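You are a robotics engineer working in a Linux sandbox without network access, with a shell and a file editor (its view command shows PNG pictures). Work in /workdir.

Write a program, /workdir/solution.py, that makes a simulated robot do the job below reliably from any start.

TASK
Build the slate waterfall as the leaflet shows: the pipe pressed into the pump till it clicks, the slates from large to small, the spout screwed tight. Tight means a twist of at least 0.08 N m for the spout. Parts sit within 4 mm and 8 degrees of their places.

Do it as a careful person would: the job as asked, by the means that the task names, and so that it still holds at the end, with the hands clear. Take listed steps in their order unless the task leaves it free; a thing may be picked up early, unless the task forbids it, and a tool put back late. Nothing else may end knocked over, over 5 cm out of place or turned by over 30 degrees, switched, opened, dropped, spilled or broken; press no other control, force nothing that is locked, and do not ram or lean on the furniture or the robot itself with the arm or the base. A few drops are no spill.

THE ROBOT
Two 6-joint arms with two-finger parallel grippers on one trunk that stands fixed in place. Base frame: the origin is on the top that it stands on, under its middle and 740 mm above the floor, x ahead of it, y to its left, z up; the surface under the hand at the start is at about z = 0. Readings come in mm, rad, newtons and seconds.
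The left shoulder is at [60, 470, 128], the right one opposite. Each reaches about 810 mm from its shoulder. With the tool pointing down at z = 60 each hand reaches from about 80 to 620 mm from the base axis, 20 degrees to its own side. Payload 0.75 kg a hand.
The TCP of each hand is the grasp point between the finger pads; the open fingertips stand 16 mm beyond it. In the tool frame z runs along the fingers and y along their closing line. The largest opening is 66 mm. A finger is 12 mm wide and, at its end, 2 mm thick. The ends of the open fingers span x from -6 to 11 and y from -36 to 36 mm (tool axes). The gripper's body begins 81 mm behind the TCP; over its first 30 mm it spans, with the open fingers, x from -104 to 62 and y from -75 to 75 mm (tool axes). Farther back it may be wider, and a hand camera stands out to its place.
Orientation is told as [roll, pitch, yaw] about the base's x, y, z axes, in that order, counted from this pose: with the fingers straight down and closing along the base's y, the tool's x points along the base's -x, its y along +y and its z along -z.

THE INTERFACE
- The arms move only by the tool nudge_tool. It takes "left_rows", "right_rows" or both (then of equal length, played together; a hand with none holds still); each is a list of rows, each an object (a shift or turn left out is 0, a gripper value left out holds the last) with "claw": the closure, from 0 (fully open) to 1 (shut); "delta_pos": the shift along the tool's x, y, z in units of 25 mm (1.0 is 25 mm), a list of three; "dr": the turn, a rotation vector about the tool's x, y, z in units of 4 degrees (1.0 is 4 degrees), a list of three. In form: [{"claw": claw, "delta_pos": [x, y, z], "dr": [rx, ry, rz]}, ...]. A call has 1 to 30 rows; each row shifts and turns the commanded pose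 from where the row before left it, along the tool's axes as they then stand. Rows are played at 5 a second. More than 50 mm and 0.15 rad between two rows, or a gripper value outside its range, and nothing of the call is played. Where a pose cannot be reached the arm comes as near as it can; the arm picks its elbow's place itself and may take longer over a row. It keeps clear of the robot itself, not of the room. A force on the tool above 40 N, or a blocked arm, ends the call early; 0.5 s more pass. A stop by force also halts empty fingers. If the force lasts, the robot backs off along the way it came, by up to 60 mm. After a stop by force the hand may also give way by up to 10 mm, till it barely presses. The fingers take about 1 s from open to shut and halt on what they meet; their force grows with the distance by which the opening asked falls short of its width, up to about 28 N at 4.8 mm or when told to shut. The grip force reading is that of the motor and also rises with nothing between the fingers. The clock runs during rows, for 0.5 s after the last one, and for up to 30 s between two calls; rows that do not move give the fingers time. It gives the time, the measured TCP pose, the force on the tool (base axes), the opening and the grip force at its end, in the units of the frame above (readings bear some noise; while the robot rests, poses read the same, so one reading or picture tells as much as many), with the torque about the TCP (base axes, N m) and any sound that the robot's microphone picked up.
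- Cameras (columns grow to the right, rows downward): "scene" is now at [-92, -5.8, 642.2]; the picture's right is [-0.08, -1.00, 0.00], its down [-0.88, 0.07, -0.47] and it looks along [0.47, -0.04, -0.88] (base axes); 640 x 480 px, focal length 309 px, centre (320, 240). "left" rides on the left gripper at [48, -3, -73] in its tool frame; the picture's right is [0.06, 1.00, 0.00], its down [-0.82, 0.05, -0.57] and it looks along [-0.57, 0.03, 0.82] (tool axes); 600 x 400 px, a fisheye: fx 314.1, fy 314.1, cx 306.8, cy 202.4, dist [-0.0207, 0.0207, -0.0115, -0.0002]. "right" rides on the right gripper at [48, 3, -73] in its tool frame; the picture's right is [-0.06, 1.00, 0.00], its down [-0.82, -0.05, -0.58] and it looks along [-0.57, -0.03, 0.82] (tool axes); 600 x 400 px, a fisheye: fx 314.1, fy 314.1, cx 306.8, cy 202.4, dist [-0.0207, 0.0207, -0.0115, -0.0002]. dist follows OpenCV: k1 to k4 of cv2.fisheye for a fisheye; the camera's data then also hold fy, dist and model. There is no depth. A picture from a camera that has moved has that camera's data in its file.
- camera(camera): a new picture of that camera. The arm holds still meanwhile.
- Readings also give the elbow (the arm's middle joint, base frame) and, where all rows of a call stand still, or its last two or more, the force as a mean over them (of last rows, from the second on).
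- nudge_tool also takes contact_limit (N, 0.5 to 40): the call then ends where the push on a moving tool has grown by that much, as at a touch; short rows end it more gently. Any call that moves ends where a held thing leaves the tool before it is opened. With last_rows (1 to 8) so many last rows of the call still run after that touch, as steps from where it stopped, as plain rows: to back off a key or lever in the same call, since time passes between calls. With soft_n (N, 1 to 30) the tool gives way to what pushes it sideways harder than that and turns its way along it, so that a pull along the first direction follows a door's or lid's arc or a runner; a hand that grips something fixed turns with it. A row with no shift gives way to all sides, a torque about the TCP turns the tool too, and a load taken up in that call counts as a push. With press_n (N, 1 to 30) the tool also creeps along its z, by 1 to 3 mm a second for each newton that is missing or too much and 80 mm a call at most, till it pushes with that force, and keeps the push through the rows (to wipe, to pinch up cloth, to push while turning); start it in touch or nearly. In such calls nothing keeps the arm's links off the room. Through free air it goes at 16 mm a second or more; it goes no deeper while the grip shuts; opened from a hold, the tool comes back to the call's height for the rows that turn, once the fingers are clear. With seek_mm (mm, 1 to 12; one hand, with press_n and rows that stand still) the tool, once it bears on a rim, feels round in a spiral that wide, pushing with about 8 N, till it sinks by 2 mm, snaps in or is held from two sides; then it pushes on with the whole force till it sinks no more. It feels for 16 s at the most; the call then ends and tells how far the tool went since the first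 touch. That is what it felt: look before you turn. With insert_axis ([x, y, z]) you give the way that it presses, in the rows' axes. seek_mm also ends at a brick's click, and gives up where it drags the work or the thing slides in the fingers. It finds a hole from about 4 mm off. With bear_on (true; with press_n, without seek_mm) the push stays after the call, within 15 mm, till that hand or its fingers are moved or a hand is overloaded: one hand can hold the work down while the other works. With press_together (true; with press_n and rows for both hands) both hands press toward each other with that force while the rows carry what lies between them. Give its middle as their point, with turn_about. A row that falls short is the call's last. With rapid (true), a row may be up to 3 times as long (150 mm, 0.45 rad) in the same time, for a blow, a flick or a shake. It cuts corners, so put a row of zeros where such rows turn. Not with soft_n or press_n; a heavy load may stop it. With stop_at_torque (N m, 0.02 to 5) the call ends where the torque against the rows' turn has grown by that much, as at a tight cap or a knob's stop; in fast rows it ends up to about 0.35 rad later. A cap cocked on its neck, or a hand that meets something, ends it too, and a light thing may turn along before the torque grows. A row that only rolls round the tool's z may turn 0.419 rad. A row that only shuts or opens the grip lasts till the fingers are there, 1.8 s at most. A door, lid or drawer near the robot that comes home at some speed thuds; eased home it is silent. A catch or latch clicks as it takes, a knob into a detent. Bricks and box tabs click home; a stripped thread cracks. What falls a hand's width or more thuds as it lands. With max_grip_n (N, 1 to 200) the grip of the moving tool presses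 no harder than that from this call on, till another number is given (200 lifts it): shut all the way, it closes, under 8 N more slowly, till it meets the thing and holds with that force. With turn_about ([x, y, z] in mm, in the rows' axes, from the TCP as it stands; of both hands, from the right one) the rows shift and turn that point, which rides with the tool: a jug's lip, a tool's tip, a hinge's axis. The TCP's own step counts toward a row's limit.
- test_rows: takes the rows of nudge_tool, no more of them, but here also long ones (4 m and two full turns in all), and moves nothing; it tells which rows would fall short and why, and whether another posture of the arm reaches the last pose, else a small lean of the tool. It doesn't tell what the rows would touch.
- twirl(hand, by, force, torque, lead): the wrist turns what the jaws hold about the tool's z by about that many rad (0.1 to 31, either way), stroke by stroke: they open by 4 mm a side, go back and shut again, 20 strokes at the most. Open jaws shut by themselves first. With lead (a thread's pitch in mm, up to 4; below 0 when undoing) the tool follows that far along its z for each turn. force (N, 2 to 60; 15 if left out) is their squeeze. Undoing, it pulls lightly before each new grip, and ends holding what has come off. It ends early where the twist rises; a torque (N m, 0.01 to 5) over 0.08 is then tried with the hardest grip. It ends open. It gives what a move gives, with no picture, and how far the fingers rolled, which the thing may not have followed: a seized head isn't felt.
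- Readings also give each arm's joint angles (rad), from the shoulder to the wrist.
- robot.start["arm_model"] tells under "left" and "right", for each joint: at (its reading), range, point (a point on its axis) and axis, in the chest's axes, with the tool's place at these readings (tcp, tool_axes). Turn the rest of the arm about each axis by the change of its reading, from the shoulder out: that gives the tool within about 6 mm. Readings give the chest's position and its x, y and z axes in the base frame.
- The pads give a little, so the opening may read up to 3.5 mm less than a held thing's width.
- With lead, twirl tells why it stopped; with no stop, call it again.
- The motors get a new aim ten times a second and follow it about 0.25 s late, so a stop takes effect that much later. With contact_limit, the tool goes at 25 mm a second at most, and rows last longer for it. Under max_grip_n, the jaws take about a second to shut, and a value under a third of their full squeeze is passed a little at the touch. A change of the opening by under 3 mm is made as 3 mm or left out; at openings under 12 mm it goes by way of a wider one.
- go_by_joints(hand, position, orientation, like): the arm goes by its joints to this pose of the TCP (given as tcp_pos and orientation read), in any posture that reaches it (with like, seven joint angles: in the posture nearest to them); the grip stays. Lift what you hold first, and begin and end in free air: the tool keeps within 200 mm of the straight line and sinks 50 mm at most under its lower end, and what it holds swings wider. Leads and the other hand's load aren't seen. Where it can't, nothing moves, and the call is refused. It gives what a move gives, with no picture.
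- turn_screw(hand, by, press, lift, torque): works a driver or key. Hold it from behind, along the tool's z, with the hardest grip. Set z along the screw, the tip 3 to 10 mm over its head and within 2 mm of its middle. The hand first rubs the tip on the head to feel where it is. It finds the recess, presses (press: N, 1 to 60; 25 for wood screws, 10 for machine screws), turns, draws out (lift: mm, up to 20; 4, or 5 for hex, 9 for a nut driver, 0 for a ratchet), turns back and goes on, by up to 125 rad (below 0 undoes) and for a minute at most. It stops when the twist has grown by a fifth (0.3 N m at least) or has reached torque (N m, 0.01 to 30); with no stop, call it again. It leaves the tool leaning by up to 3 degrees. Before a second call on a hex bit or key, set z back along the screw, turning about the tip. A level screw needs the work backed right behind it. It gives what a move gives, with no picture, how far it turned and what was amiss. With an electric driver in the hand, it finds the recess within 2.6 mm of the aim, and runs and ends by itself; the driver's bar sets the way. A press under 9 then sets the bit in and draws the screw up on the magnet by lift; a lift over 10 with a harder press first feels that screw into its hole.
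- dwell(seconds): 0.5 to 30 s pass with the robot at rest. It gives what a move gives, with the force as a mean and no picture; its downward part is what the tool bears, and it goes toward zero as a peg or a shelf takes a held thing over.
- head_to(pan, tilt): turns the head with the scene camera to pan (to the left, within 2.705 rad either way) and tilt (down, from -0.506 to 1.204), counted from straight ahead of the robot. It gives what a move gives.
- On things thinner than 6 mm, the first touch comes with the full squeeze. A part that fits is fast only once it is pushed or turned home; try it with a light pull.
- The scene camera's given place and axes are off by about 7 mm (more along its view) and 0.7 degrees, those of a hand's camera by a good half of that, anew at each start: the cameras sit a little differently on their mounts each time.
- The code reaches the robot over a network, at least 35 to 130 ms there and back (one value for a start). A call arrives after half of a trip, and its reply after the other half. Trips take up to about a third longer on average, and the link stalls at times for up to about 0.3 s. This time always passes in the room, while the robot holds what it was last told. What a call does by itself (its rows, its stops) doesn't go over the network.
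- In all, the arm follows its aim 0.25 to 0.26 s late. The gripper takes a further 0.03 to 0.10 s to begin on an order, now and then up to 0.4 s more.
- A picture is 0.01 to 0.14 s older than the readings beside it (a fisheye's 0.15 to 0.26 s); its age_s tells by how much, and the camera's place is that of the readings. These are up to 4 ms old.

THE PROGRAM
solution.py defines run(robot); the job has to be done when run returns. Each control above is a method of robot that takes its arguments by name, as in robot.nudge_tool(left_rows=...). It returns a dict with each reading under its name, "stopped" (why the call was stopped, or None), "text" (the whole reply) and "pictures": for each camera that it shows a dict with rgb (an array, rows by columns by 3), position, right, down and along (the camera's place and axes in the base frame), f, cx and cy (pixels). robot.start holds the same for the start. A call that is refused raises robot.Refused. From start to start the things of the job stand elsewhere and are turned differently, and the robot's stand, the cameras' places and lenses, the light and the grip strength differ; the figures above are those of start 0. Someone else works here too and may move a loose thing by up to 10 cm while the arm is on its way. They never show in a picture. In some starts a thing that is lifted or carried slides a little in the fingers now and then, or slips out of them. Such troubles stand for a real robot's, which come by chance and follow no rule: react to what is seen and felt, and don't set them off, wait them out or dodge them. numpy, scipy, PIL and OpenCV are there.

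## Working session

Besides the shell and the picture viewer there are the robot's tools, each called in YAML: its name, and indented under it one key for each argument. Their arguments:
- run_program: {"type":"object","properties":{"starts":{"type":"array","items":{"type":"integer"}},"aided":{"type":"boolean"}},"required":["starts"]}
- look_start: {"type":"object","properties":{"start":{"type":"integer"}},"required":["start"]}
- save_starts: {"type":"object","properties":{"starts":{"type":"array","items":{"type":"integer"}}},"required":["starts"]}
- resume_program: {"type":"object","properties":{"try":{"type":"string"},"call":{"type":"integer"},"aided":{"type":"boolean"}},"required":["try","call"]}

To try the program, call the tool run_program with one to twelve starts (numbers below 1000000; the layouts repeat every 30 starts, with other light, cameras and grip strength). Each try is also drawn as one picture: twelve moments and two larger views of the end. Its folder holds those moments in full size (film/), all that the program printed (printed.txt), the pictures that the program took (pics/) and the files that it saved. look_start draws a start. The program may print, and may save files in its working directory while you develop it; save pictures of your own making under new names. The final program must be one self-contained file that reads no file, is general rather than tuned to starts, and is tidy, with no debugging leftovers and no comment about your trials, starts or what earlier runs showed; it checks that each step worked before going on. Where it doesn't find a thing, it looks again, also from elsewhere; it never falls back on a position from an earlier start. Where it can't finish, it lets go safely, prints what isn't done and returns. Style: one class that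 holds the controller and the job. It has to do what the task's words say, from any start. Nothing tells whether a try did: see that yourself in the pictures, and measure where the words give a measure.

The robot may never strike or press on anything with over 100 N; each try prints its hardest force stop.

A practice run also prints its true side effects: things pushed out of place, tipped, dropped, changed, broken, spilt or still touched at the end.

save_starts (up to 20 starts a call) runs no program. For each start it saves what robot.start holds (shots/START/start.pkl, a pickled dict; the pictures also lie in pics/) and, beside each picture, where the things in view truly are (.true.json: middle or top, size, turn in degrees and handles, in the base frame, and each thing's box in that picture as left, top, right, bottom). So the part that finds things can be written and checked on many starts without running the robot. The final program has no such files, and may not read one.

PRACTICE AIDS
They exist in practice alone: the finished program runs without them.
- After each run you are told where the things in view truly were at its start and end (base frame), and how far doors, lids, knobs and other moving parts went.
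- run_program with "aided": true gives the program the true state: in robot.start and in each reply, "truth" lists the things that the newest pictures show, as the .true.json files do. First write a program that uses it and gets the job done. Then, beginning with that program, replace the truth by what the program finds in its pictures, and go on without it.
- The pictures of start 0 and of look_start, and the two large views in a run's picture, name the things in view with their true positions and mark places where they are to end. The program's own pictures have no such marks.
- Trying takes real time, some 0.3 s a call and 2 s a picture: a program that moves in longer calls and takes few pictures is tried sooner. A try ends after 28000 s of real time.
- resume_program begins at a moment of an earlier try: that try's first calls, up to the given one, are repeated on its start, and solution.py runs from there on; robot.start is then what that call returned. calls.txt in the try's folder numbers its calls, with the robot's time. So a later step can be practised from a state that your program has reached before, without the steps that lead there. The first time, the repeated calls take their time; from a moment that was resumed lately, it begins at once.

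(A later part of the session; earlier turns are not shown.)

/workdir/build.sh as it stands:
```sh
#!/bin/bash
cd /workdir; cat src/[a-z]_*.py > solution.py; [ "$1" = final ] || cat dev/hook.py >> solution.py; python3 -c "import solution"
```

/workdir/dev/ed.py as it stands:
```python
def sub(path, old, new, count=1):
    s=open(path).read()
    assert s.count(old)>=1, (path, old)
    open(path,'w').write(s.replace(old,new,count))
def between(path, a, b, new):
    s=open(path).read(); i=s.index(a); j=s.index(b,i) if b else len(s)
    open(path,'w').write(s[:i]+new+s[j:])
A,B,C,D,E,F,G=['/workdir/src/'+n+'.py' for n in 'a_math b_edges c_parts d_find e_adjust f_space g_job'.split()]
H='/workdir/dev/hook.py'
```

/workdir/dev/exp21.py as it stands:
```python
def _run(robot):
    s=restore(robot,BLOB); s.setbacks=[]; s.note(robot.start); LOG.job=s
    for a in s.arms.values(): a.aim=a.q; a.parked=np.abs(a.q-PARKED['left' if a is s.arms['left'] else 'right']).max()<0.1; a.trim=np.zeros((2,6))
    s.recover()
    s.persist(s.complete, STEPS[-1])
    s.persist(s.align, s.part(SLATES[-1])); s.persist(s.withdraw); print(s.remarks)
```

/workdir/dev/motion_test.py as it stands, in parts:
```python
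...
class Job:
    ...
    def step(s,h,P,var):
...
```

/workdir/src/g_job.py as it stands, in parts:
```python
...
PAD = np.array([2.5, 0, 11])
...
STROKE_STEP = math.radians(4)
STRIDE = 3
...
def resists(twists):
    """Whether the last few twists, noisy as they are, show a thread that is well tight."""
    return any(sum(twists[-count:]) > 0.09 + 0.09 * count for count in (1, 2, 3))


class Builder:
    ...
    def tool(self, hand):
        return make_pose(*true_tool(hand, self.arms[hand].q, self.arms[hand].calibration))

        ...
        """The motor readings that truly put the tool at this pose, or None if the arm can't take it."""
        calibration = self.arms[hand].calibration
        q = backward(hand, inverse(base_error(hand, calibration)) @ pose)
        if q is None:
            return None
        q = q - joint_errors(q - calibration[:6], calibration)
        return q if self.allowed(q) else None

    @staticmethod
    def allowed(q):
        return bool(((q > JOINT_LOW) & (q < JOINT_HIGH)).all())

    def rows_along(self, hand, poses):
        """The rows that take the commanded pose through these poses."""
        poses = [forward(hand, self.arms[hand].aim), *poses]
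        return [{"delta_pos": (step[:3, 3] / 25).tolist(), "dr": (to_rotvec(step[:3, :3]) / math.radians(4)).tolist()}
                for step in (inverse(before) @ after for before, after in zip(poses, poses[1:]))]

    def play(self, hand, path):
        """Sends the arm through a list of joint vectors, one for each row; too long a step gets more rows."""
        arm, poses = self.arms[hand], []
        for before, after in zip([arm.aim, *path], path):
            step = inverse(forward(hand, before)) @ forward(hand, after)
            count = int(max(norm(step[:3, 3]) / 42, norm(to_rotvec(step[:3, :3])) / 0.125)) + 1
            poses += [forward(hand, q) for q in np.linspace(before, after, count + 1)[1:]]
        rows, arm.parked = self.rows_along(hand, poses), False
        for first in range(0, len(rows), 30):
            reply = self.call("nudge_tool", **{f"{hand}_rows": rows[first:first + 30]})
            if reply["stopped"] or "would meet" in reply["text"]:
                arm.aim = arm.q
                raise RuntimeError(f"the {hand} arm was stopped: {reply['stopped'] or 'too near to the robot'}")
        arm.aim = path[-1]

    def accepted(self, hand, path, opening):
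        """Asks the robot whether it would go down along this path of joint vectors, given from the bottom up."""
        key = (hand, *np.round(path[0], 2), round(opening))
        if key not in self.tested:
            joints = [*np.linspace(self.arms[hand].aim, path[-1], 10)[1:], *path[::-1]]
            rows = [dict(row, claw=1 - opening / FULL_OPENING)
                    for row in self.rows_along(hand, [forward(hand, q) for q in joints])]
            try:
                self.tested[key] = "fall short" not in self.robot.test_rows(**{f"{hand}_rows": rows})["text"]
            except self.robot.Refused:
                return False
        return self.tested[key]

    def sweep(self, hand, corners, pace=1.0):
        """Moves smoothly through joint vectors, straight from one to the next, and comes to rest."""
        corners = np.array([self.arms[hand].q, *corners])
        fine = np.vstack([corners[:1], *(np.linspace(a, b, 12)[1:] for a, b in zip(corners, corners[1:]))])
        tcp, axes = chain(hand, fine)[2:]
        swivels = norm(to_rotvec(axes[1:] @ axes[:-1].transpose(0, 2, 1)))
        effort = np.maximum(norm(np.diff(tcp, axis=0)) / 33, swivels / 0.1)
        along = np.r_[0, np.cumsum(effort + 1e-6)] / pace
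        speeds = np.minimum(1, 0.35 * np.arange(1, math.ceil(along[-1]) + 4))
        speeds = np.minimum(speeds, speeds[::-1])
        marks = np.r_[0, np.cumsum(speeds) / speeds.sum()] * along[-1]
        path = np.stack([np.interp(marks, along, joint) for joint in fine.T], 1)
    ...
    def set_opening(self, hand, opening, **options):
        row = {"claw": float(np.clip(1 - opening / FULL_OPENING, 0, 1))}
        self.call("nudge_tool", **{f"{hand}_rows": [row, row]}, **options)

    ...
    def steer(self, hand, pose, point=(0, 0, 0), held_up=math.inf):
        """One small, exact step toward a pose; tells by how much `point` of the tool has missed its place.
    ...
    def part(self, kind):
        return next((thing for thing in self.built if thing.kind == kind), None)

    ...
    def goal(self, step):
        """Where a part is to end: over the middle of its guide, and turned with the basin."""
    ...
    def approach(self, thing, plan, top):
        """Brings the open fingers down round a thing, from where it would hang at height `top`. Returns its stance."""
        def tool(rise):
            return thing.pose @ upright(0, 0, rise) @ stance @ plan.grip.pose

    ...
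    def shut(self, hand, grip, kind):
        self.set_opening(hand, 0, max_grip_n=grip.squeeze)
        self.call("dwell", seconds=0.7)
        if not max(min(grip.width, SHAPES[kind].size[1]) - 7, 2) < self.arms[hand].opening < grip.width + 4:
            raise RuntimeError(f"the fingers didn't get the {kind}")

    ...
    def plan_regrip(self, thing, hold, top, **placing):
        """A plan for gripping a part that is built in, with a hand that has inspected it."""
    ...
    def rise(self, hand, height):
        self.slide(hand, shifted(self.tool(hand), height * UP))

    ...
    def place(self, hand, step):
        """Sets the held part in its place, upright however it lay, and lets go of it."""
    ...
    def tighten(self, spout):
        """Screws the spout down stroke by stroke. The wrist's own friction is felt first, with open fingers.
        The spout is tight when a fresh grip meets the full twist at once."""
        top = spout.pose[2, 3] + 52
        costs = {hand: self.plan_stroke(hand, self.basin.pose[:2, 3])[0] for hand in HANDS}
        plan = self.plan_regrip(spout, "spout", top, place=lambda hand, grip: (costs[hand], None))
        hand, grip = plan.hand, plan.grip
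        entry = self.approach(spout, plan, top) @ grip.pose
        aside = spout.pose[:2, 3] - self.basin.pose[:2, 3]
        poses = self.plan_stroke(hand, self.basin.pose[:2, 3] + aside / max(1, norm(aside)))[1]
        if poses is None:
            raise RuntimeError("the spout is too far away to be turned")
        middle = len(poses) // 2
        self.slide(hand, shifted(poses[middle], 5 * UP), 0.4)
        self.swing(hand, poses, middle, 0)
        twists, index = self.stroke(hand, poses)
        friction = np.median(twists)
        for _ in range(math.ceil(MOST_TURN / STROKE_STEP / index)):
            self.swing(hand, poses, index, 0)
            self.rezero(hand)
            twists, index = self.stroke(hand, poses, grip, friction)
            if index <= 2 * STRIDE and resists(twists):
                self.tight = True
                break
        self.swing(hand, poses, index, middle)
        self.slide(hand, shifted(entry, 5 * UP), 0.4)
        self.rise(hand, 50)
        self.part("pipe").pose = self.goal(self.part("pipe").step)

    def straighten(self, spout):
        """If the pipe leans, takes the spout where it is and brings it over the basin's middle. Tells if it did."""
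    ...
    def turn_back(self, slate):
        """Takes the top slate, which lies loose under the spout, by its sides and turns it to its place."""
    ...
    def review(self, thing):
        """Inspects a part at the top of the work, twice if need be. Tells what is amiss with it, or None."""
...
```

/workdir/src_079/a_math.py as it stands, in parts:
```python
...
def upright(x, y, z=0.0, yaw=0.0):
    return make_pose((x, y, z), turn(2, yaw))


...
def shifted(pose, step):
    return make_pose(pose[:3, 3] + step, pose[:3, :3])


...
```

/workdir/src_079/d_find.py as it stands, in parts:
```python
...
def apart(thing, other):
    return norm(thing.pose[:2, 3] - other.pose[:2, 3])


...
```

```bash
cd /workdir && python3 - <<'E'
exec(open('/workdir/dev/ed.py').read())
between(G,'    def straighten(self, spout):','    def turn_back(','''    def straighten(self, spout):
        """Sets a leaning pipe upright: takes the spout where it is, turns it back a little, which frees the pump
        in its seat, and brings it over the basin's middle."""
        top = spout.pose[2, 3] + 52
        plan = self.plan_regrip(spout, "spout", top)
        start = self.approach(spout, plan, top)
        way, push = (self.basin.pose - start)[:3, 3] * (1, 1, 0), np.zeros(3)
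        self.shut(plan.hand, plan.grip, "spout")
        for share, yaw in zip((0, 0.2, 0.4, 0.6, 0.8, 1, 1, 1), np.radians([4, 8, 12, 12, 12, 12, 12, 12])):
            pose = shifted(start, share * way + push) @ upright(0, 0, 0, yaw) @ plan.grip.pose
            lag = -push - self.steer(plan.hand, pose, PAD, -math.inf)
            push = np.clip(push + 0.5 * lag * (1, 1, 0), -4, 4)
        self.steer(plan.hand, self.tool(plan.hand), PAD, -math.inf)
        self.set_opening(plan.hand, plan.grip.width + 16)
        self.rise(plan.hand, 50)
        self.tight = False
        self.part("pipe").pose = self.goal(self.part("pipe").step)

    def fasten(self, spout):
        """Screws the spout tight, with the pipe upright, and sees that it has come down on its seat."""
        for _ in range(2):
            if spout.seen and apart(spout, self.basin) > 3:
                self.straighten(spout)
                self.review(spout)
        if not self.tight:
            self.tighten(spout)
        fault = self.review(spout)
        self.tight &= not spout.seen or spout.pose[2, 3] < spout.step.place[2, 3] + 1.5
        if not self.tight or spout.seen and apart(spout, self.basin) > 3:
            raise RuntimeError(f"the spout {fault or 'is loose, or leans'}")
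        return fault

''')
E
./mkexp runs/079_start342/ck_tight_1314.pkl exp21.py; awk 'length>120' src/*.py
```

```text
runs/079_start342/ck_tight_1314.pkl
```

resume_program:
  try: "079_start342"
  call: 1561
  aided: true

```text
start 342: the program ran to its end; ended at 2182 s after 147 calls; force stops 0; side effects: none; picture: runs/081_start342/film.png
truly, at the start (base frame, mm): waterfall basin middle [305.0, -10.0, 28.0], turned -90.0 degrees; cordless pump middle [480.0, 368.0, 17.0], turned 65.0 degrees; filter jacket middle [179.0, 255.0, 13.0], turned 120.0 degrees; basin deck middle [362.0, 211.0, 11.0], turned 8.0 degrees; largest slate middle [146.0, -216.0, 5.0], turned 171.0 degrees; spacer middle [507.0, -375.0, 7.0], turned 74.0 degrees; large slate middle [127.0, 21.0, 5.0], turned -163.0 degrees; spacer middle [306.0, -525.0, 7.0], turned -111.0 degrees; middle slate middle [447.0, -75.0, 5.0], turned -15.0 degrees; spacer middle [361.0, -425.0, 7.0], turned 51.0 degrees; small slate middle [447.0, -196.0, 5.0], turned -11.0 degrees; spacer middle [510.0, -268.0, 7.0], turned 59.0 degrees; smallest slate middle [275.0, -454.0, 5.0], turned 136.0 degrees; plant cup middle [164.0, -311.0, 33.0], turned -69.0 degrees; plant cup middle [412.0, -315.0, 33.0], turned -12.0 degrees; riser pipe middle [283.0, 354.0, 84.0], turned -68.0 degrees
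truly, at the end (base frame, mm): waterfall basin middle [305.0, -10.0, 28.0], turned -90.0 degrees; basin deck middle [304.0, -9.0, 57.0], turned 90.0 degrees; largest slate middle [304.0, -9.0, 72.0], turned -90.0 degrees; large slate middle [304.0, -9.0, 96.0], turned -30.0 degrees; middle slate middle [304.0, -9.0, 120.0], turned 30.0 degrees; small slate middle [303.0, -9.0, 144.0], turned 110.0 degrees; smallest slate middle [303.0, -9.0, 168.0], turned -180.0 degrees; plant cup middle [350.0, -87.0, 56.0], turned 146.0 degrees; plant cup middle [258.0, 69.0, 56.0], turned 4.0 degrees; spout middle [304.0, -10.0, 189.0], turned -111.0 degrees; tamper head middle [155.0, 635.0, 21.0], turned -90.0 degrees; wiper head middle [55.0, 635.0, 23.0], turned -90.0 degrees; rake head middle [105.0, 695.0, 22.0], turned -90.0 degrees; spade head middle [205.0, 695.0, 26.0], turned -90.0 degrees; brush head middle [5.0, 695.0, 20.0], turned -90.0 degrees; cottage middle [250.0, -685.0, 26.0], turned -90.0 degrees
[]
rec 2 tests 0 END t=2182 cpu=6 pics=13 mem=185
```

```bash
cd /workdir; ./lg 081_start342 | grep -vE "measure -> (deck|smallest)|inspect" | cut -c1-260
```

```text
   0 recover 
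1987 install ======== spout
1998 measure -> spout seen True #28 sup 0.89 rel (6.8 4.0 176.1 y-30.0 t2.3)
1998 review -> None
1998 plan_regrip -> right lean 24 w 25 cost 0.1 from (304.2 -4.0 176.1 y60.2 t2.3) to False
2005 closely spout joint #34 0.94 alone #35 0.92  moved [-0.2 -0.   0. ] [0. 0. 0.]
2012 steps 224:-0.1,-0.2,-0.8|2 214:-0.2,-0.6,-0.4|2 206:1.0,-1.0,-0.3|2 199:-0.6,0.5,-1.0|2 193:-0.4,0.7,0.9|2 188:-0.2,0.7,2.1|2 184:-1.0,-0.1,-1.0|1
2022 steps 184:-1.2,-1.0,-1.3|-4 184:-1.7,0.5,-1.0|-2 184:-3.1,1.9,-1.1|0 184:-4.8,3.6,-1.2|2 184:-6.6,4.4,-1.4|0 184:-8.1,3.7,-1.8|1 184:-7.9,3.5,-1.7|-4 184:-7.3,3.5,-1.6|-2 183:0.1,0.2,-0.5|2
2025 straighten -> None
2037 measure -> spout seen True #67 sup 0.89 rel (1.0 2.8 175.5 y-30.0 t1.0)
2037 review -> None
2037 plan_regrip -> right lean 24 w 25 cost 0.1 from (305.3 -9.6 175.5 y60.2 t1.0) to False
2045 closely spout joint #70 0.88 alone #73 0.88  moved [ 0.  -0.1  0. ] [0. 0. 0.]
2052 steps 224:-0.8,-0.6,-1.5|2 214:0.7,-1.0,-0.2|2 206:0.7,-0.6,0.4|1 199:-0.8,0.3,-0.0|2 193:-0.7,0.1,-3.2|0 188:0.4,-0.3,-1.7|1 184:-0.1,0.2,-0.1|1
2061 steps 184:-0.8,-0.5,-0.2|1 184:-1.2,0.3,-0.4|0 184:-1.7,0.6,-0.2|0 184:-2.3,0.2,-0.3|0 184:-3.2,0.6,-0.4|0 184:-4.2,1.4,-0.5|-1 184:-4.9,2.0,-0.4|-1 184:-5.3,2.4,-0.4|-0 183:0.0,0.0,0.0|-0
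2064 straighten -> None
2076 measure -> spout seen True #104 sup 0.90 rel (0.9 0.9 175.5 y-30.0 t0.6)
2076 review -> None
2076 plan_regrip -> right lean 24 w 25 cost 4.4 from (307.1 -9.9 175.5 y60.2 t0.6) to False
2084 closely spout joint #108 0.90 alone #110 0.87  moved [-0.1 -0.1 -0. ] [0. 0. 0.]
2111 stroke -> 7 5 6 9 4 6 5 5 4 8 9 7 @36
2119 steps 186:0.1,-0.6,0.2|2 184:-0.6,-1.0,0.0|3
2127 steps 184:-0.3,-1.0,-0.0|4 184:-0.6,-1.1,0.0|3 184:-0.2,-1.3,-0.0|-0 184:-0.2,-1.0,-0.1|2 184:-0.1,-0.8,-0.0|2 184:-0.2,-0.6,-0.1|2 184:-0.3,-0.3,-0.3|4
2129 stroke -> 7 10 11 9 11 13 14 @7
2133 steps 186:-0.3,-0.4,-0.7|3 184:-0.3,-1.1,0.4|1
2137 steps 184:-0.1,-0.9,0.4|2 184:0.1,-1.0,0.3|3
2138 stroke -> 15 27 @2
2147 tighten -> True
2159 measure -> spout seen True #138 sup 0.90 rel (0.5 1.0 175.4 y-30.0 t0.7)
2159 review -> None
2171 measure -> spout seen True #173 sup 0.91 rel (0.3 1.0 175.2 y-30.0 t0.8)
2171 review -> None
2171 recover 
```

```bash
cd /workdir && python3 - <<'E'
exec(open('/workdir/dev/ed.py').read())
between(G,'    def straighten(self, spout):','    def turn_back(','''    @staticmethod
    def is_down(spout):
        return spout.pose[2, 3] < spout.step.place[2, 3] + 1.5

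    def leans(self, spout):
        """Whether the spout stands too far aside to stay so or, while it is up, for the strokes to draw it in."""
        return spout.seen and apart(spout, self.basin) > (3 if self.is_down(spout) else 5.5)

    def straighten(self, spout):
        """Sets a leaning pipe upright: takes the spout where it is and brings it over the basin's middle.
        A spout that is down is turned back a little on the way, which frees the pump in its seat."""
        top = spout.pose[2, 3] + 52
        plan = self.plan_regrip(spout, "spout", top)
        start = self.approach(spout, plan, top)
        way, push = (self.basin.pose - start)[:3, 3] * (1, 1, 0), np.zeros(3)
        self.shut(plan.hand, plan.grip, "spout")
        for count in range(1, 9):
            yaw = min(count, STRIDE) * STROKE_STEP * (1 if self.is_down(spout) else -1)
            pose = shifted(start, min((count - 1) / 5, 1) * way + push) @ upright(0, 0, 0, yaw)
            lag = -push - self.steer(plan.hand, pose @ plan.grip.pose, PAD, -math.inf)
            push = np.clip(push + 0.5 * lag * (1, 1, 0), -4, 4)
        self.steer(plan.hand, self.tool(plan.hand), PAD, -math.inf)
        self.set_opening(plan.hand, plan.grip.width + 16)
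        self.rise(plan.hand, 50)
        self.tight = False
        self.part("pipe").pose = self.goal(self.part("pipe").step)

    def fasten(self, spout):
        """Screws the spout tight, with the pipe upright, and sees that it has come down on its seat."""
        for _ in range(2):
            if self.leans(spout):
                self.straighten(spout)
                self.review(spout)
        if not self.tight:
            self.tighten(spout)
        fault = self.review(spout)
        self.tight &= self.is_down(spout)
        if not self.tight or self.leans(spout):
            raise RuntimeError(f"the spout {fault or 'is loose, or leans'}")
        return fault

''')
sub(G,'if index <= 2 * STRIDE and resists(twists):','if index <= 2 * STRIDE and max(twists) > 0.12:')
E
./build.sh; awk 'length>120' src/*.py; ./st 079_start336 079_start338 079_start339 079_start340 079_start341 079_start343 | grep -v "confirm -> False" | cut -c1-220 | head -60
```

```text
## 079_start336 The waterfall is built. rec 2 tests 944 END t=2529 cpu=97 pics=184 mem=370 
 285 put_down (225.0 0.0 0.0 y-90.0 t0.0)
 549 REPLY  None ['heard: snap']
 645 ease_in -> True(336.3 197.1 45.4 y-73.4 t0.1)
 804 put_down (225.0 0.0 0.0 y60.0 t0.0)
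 849 TROUBLE in pick the cup isn't where it was
1182 put_down (225.0 -50.0 0.0 y-45.0 t0.0)
1357 put_down (150.0 0.0 0.0 y105.0 t0.0)
1520 put_down (175.0 0.0 0.0 y90.0 t0.0)
1729 put_down (175.0 0.0 0.0 y90.0 t0.0)
1869 put_down (150.0 0.0 0.0 y105.0 t0.0)
2025 put_down (150.0 0.0 0.0 y45.0 t0.0)
pump:121 jacket:216 pipe:450 deck:566 cup:662 cup:762 cup:853 largest:971 spacer:1047 large:1146 spacer:1296 middle:1480 spacer:1615 small:1689 spacer:1827 smallest:1979 spout:2117 
## 079_start338 The waterfall is built. rec 2 tests 243 END t=1920 cpu=65 pics=168 mem=367 
 312 put_down (150.0 25.0 0.0 y135.0 t0.0)
 546 REPLY  None ['heard: snap']
1387 insert -> False rel (-2.8 -1.1 3.4 y-0.1 t0.7)
1402 insert -> False rel (-2.5 0.1 3.3 y-0.1 t0.7)
1418 insert -> False rel (-2.8 0.1 3.3 y-0.0 t0.7)
1421 TROUBLE in place the smallest slate doesn't go into its place
1422 put_down (75.0 -200.0 0.0 y45.0 t0.0)
1556 insert -> False rel (-0.0 0.1 31.5 y0.1 t0.3)
pump:165 jacket:266 pipe:414 deck:561 cup:637 cup:728 largest:789 spacer:863 large:937 spacer:1014 middle:1080 spacer:1146 small:1211 spacer:1279 smallest:1342 smallest:1442 spout:1511 
## 079_start339 The waterfall is built. rec 2 tests 565 END t=2159 cpu=85 pics=170 mem=388 
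 359 REPLY  None ['heard: snap']
 729 put_down (125.0 -100.0 0.0 y45.0 t0.0)
 789 TROUBLE in pick the largest slate isn't where it was
 872 put_down (150.0 250.0 0.0 y90.0 t0.0)
1446 put_down (125.0 -100.0 0.0 y-135.0 t0.0)
pump:117 jacket:191 pipe:254 deck:375 cup:468 cup:605 largest:695 largest:795 spacer:983 large:1093 spacer:1165 middle:1250 spacer:1326 small:1394 spacer:1568 smallest:1658 spout:1718 
## 079_start340 The waterfall is built. rec 1 tests 50 END t=1762 cpu=66 pics=155 mem=365 
 418 REPLY  None ['heard: snap']
 503 ease_in -> True(308.5 6.3 45.7 y85.1 t0.1)
pump:166 jacket:251 pipe:317 deck:434 cup:521 cup:610 largest:682 spacer:754 large:855 spacer:960 middle:1027 spacer:1093 small:1168 spacer:1231 smallest:1298 spout:1361 
## 079_start341 The waterfall is built. rec 1 tests 400 END t=2191 cpu=79 pics=184 mem=411 
 363 REPLY  None ['heard: snap']
1055 put_down (150.0 0.0 0.0 y45.0 t0.0)
1642 put_down (150.0 0.0 0.0 y45.0 t0.0)
pump:120 jacket:194 pipe:261 deck:379 cup:463 cup:609 largest:869 spacer:947 large:1022 spacer:1169 middle:1263 spacer:1329 small:1421 spacer:1525 smallest:1608 spout:1747 
## 079_start343 The waterfall is built. rec 1 tests 584 END t=1910 cpu=69 pics=157 mem=374 
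 356 REPLY  None ['heard: snap']
 645 put_down (100.0 -125.0 0.0 y90.0 t0.0)
pump:114 jacket:191 pipe:255 deck:372 cup:464 cup:607 largest:762 spacer:860 large:943 spacer:1011 middle:1097 spacer:1188 small:1285 spacer:1373 smallest:1437 spout:1504 
```

```bash
cd /workdir && ./lg 079_start338 | sed -n '/^1279 install/,/^1600/p' | grep -vE "measure -> deck|inspect" | cut -c1-250 | head -90
```

```text
1279 install ======== spacer
1286 confirm -> False right spacer (471.4 -523.3 0.0 y0.0 t0.0) 0.79 #842
1289 confirm -> True right spacer (495.2 -538.7 0.0 y0.0 t0.0) 1.84 #843 true spacer [490.0, -537.0, 7.0] y-50
1289 pick spacer right lean 18 w 24 cost 1.2 from (495.2 -538.7 0.0 y-15.0 t0.0) to (332.0 -34.3 149.0 y62.5 t0.0)
1296 closely spacer joint #845 0.77 alone #846 0.77  moved [-0.   0.   0.3] [0. 0. 0.]
1303 steps 49:-0.7,0.0,0.3|2 39:-0.8,0.4,-0.8|2 31:-1.3,0.5,-1.3|2 24:-0.1,0.2,-0.3|2 18:-0.4,0.5,0.2|3 13:-0.7,-0.3,-0.5|2 9:-0.7,-1.1,-1.0|2
1309 check_hold -> #848 sup 0.90 moved [-0.  -0.2  0.4] [ 1.5  0.  -0. ] at (492.1 -540.0 98.4 y-15.3 t1.5) w22.7
1309 pick -> width 22.7
1309 place right
1316 check_hold -> #849 sup 0.84 moved [-0. -0. -0.] [0. 0. 0.] at (331.7 -33.2 207.5 y62.4 t0.4) w22.7
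1316 fit#850 check_guide basin sup 0.96 seen 0.36 n78 moved [-0.3 -0.   0.2] [0. 0. 0.]
1316 fit#851 check_guide pipe sup 0.72 seen 0.41 n44 moved [ 0.1  0.1 -0.1] [0. 0. 0.]
1320 lower -> 198:-0.8,0.0,-2.2|2 192:-0.2,0.3,-0.2|2 187:-0.4,0.1,-0.7|1 183:-0.0,0.0,0.0|0 180:-0.1,0.7,-1.4|1
1323 enter -> True after 4 steps: 179:-0.2,-0.6,-0.7|0 176:0.6,1.0,-0.5|2 172:0.3,-0.0,1.1|2 170:-0.7,-0.4,-0.2|2
1326 lower -> CONTACT 162:0.1,-0.6,-1.4|2 157:-0.7,-0.5,-0.3|2 150:-0.8,-0.3,0.1|2 147:0.7,1.6,2.8|9
1326 insert -> True rel (1.7 0.1 0.8 y-0.0 t0.7)
1342 measure -> pipe seen True #861 sup 0.71 rel (-0.3 -0.0 25.8 y148.9 t0.5)
1342 measure -> spacer seen True #877 sup 0.91 rel (1.8 -1.3 148.9 y-30.0 t1.0)
1342 review -> None
1342 install ======== smallest slate
1348 confirm -> True right smallest slate (124.0 -327.4 0.0 y46.6 t0.0) 1.79 #879 true smallest slate [118.0, -327.0, 5.0] y47
1348 pick smallest slate right lean -24 w 40 cost 2.4 from (124.0 -327.4 0.0 y46.6 t0.0) to (332.0 -34.2 163.0 y-177.5 t0.0)
1355 closely smallest slate joint #881 0.84 alone #882 0.83  moved [ 0.3  0.2 -0.4] [0.  0.  0.7]
1361 steps 47:1.5,1.1,-1.3|2 37:0.3,-0.5,-0.7|2 29:-0.8,-1.0,-0.7|2 22:-0.3,-0.9,0.4|2 16:-0.2,-0.3,0.6|2 11:0.3,0.3,-0.1|2 7:-0.4,-0.3,-0.5|2
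1367 check_hold -> #884 sup 0.81 moved [ 0.1 -0.   0.6] [1.  0.1 0. ] at (124.5 -327.7 102.6 y47.5 t1.0) w39.2
1367 pick -> width 39.2
1367 place right
1377 check_hold -> #907 sup 0.75 moved [-0.1 -0.1  1.4] [ 0.4  7.5 -0.3] at (333.5 -34.2 210.1 y-177.7 t7.2) w39.2
1377 fit#908 check_guide basin sup 0.98 seen 0.50 n109 moved [0.  0.  0.1] [0.  0.  0.1]
1377 fit#909 check_guide pipe sup 0.00 seen 0.00 n0 moved [0. 0. 0.] [0. 0. 0.]
1381 lower -> 198:1.1,-0.1,-0.2|-4 192:-0.2,0.5,-1.7|2 187:-0.1,-0.2,-1.3|1 183:0.0,-0.4,-1.5|0 180:0.3,-0.1,-1.6|1
1385 enter -> True after 5 steps: 179:-0.2,-0.9,-0.7|-2 176:0.1,-0.6,-0.1|1 172:-0.3,-0.0,-0.7|2 170:0.6,-0.7,1.1|1 167:-0.1,-0.5,0.2|1
1386 lower -> CONTACT 164:0.3,-0.5,2.3|4 161:1.3,1.4,5.1|10
1387 check_hold -> #910 sup 0.70 moved [ 0.  0. -0.] [ 0.  0. -0.] at (334.8 -32.9 166.4 y-177.6 t0.7) w39.2
1387 insert -> False rel (-2.8 -1.1 3.4 y-0.1 t0.7)
1392 check_hold -> #911 sup 0.70 moved [ 0.  0. -0.] [ 0.  0. -0.] at (333.2 -35.2 201.3 y-177.8 t0.5) w39.2
1392 fit#912 check_guide basin sup 0.98 seen 0.54 n117 moved [0.1 0.1 0.1] [0. 0. 0.]
1392 fit#913 check_guide pipe sup 0.00 seen 0.00 n0 moved [0. 0. 0.] [0. 0. 0.]
1396 lower -> 198:-0.0,-0.4,0.4|2 192:0.0,0.4,-2.1|1 187:0.8,0.2,0.1|1 183:0.4,0.2,-0.5|2 180:0.2,-0.0,-0.3|-0
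1399 enter -> True after 4 steps: 179:0.0,-0.7,0.8|-0 176:-0.4,-0.4,0.6|1 172:-0.2,-0.4,-0.0|1 170:-0.8,-0.1,-2.3|2
1400 lower -> CONTACT 164:1.1,0.6,2.0|9 161:1.6,0.7,4.9|9
1402 check_hold -> #914 sup 0.79 moved [ 0.  0. -0.] [ 0.  0. -0.] at (334.5 -34.1 166.3 y-177.6 t0.7) w39.2
1402 insert -> False rel (-2.5 0.1 3.3 y-0.1 t0.7)
1407 check_hold -> #915 sup 0.70 moved [ 0.  0. -0.] [0. 0. 0.] at (333.8 -35.0 205.5 y-177.8 t0.0) w39.2
1407 fit#916 check_guide basin sup 0.98 seen 0.52 n113 moved [-0.2  0.3 -0.1] [0. 0. 0.]
1407 fit#917 check_guide pipe sup 0.00 seen 0.00 n0 moved [0. 0. 0.] [0. 0. 0.]
1410 lower -> 198:-0.1,-0.3,-1.4|0 192:-0.3,0.4,-0.3|1 187:-0.4,-0.2,0.2|1 183:-0.6,0.1,0.2|1 180:-1.1,-0.3,-1.6|2
1416 enter -> True after 7 steps: 179:0.2,0.5,-0.2|-0 176:-0.0,0.5,-0.8|1 172:0.0,0.5,2.9|2 180:0.7,-0.2,-0.2|-2 177:0.4,0.1,1.1|0 173:-0.3,0.6,0.5|0 170:0.1,0.3,0.2|1
1417 lower -> CONTACT 164:0.2,-0.4,2.3|3 161:1.4,0.1,4.7|10
1418 check_hold -> #918 sup 0.74 moved [ 0.  0. -0.] [ 0.  0. -0.] at (334.8 -34.2 166.3 y-177.6 t0.7) w39.2
1418 insert -> False rel (-2.8 0.1 3.3 y-0.0 t0.7)
1421 TROUBLE in place the smallest slate doesn't go into its place
1421 recover 
1422 put_down (75.0 -200.0 0.0 y45.0 t0.0)
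1432 check_hold -> #919 sup 0.70 moved [-0.  0.  0.] [ 0. -0. -0.] at (74.6 -201.0 99.3 y45.1 t0.1) w39.2
1438 lower -> CONTACT 20:0.4,0.1,-1.3|2 12:0.3,-0.6,-0.3|0 6:0.3,-0.9,-0.7|4 2:0.6,-0.4,1.2|9 -1:0.8,-0.1,3.1|15
1442 install ======== smallest slate
1447 confirm -> True right smallest slate (74.5 -201.0 0.0 y44.0 t0.0) 1.86 #920 true smallest slate [68.0, -201.0, 5.0] y45
1458 measure -> pipe seen True #937 sup 0.76 rel (-0.3 0.1 26.0 y148.9 t0.9)
1458 measure -> spacer seen True #946 sup 0.88 rel (1.3 -2.3 148.9 y-30.0 t0.9)
1458 pick smallest slate right lean 24 w 40 cost 1.9 from (74.5 -201.0 0.0 y44.0 t0.0) to (332.0 -34.2 163.0 y2.5 t0.0)
1466 closely smallest slate joint #947 0.90 alone #950 0.87  moved [-0.3 -0.1  0.5] [0.  0.  0.5]
1472 steps 49:-1.0,-1.4,-0.4|1 39:-0.9,-0.6,-1.4|2 31:-1.0,-0.8,-0.5|2 24:-0.0,0.1,0.4|3 18:0.9,0.5,0.7|2 13:0.5,0.6,-0.3|2 9:0.5,-0.8,-0.5|2
1478 check_hold -> #951 sup 0.74 moved [ 1.  -0.1 -0.7] [ 0.5 -0.6  0.5] at (75.1 -201.1 98.9 y44.7 t0.6) w39.2
1478 pick -> width 39.2
1478 place right
1484 check_hold -> #952 sup 0.72 moved [ 0. -0. -0.] [-0. -0.  0.] at (333.2 -33.2 209.5 y2.6 t0.2) w39.2
1484 fit#953 check_guide basin sup 0.97 seen 0.29 n62 moved [ 0.   0.  -0.2] [0.  0.  0.1]
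1484 fit#954 check_guide pipe sup 0.57 seen 0.10 n11 moved [-0.2 -0.1  0. ] [0. 0. 0.]
1488 lower -> 198:-0.9,0.0,-1.5|1 192:0.0,1.3,-1.5|2 187:-0.5,-0.3,-1.5|2 183:-0.4,0.0,-2.4|-0 180:0.8,0.2,-3.0|0
1492 enter -> True after 5 steps: 179:0.4,-0.4,-2.0|1 176:0.3,-0.1,0.5|1 172:0.2,0.3,-0.1|1 170:0.1,-0.2,1.1|2 167:-0.2,-0.2,0.3|1
1494 lower -> CONTACT 164:0.6,0.3,-0.3|0 161:0.7,0.5,1.4|6 158:0.7,0.3,4.4|12
1494 insert -> True rel (0.6 0.2 -0.6 y0.3 t0.7)
1511 measure -> pipe seen True #960 sup 0.74 rel (-0.2 -0.1 25.9 y148.9 t1.0)
1511 measure -> smallest slate seen True #990 sup 0.78 rel (1.4 -2.3 163.3 y-88.7 t0.5)
1511 review -> None
1511 install ======== spout
1517 confirm -> True right spout (248.3 -419.3 0.0 y0.0 t0.0) 1.89 #1001
1517 pick spout right lean 24 w 25 cost 0.8 from (248.3 -419.3 0.0 y-90.0 t0.0) to (333.5 -33.8 180.0 y62.5 t0.0)
1531 closely spout joint #1002 0.93 alone #1004 0.92  moved [-0.1  0.   0.2] [0. 0. 0.]
1538 steps 48:-0.6,0.5,-1.1|1 38:-0.6,-0.1,-0.7|2 30:-0.9,-0.7,-0.8|1 23:-1.6,-0.8,-0.1|2 17:0.7,0.5,-0.5|2 12:0.2,0.5,0.6|2 8:1.2,1.5,0.4|2
1544 check_hold -> #1006 sup 0.82 moved [ 0.  -0.4  0.4] [-0.5  0.  -0. ] at (249.2 -419.5 100.0 y-90.2 t0.6) w23.8
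1544 pick -> width 23.8
1544 place right
1555 check_hold -> #1007 sup 0.85 moved [-0. -0. -0.] [ 0. -0. -0.] at (333.0 -33.5 207.4 y62.3 t0.1) w23.8
1555 fit#1008 check_guide basin sup 0.93 seen 0.18 n38 moved [-0.2  0.1  0. ] [0.  0.  0.1]
1555 fit#1009 check_guide pipe sup 0.70 seen 0.26 n28 moved [ 0.2 -0.  -0. ] [0. 0. 0.]
1556 lower -> CONTACT 208:-0.2,0.1,1.9|-3 202:-0.2,-0.0,2.5|2
1556 insert -> False rel (-0.0 0.1 31.5 y0.1 t0.3)
1561 check_hold -> #1010 sup 0.86 moved [-0. -0. -0.] [0. 0. 0.] at (333.2 -33.6 213.1 y62.4 t0.2) w23.8
```

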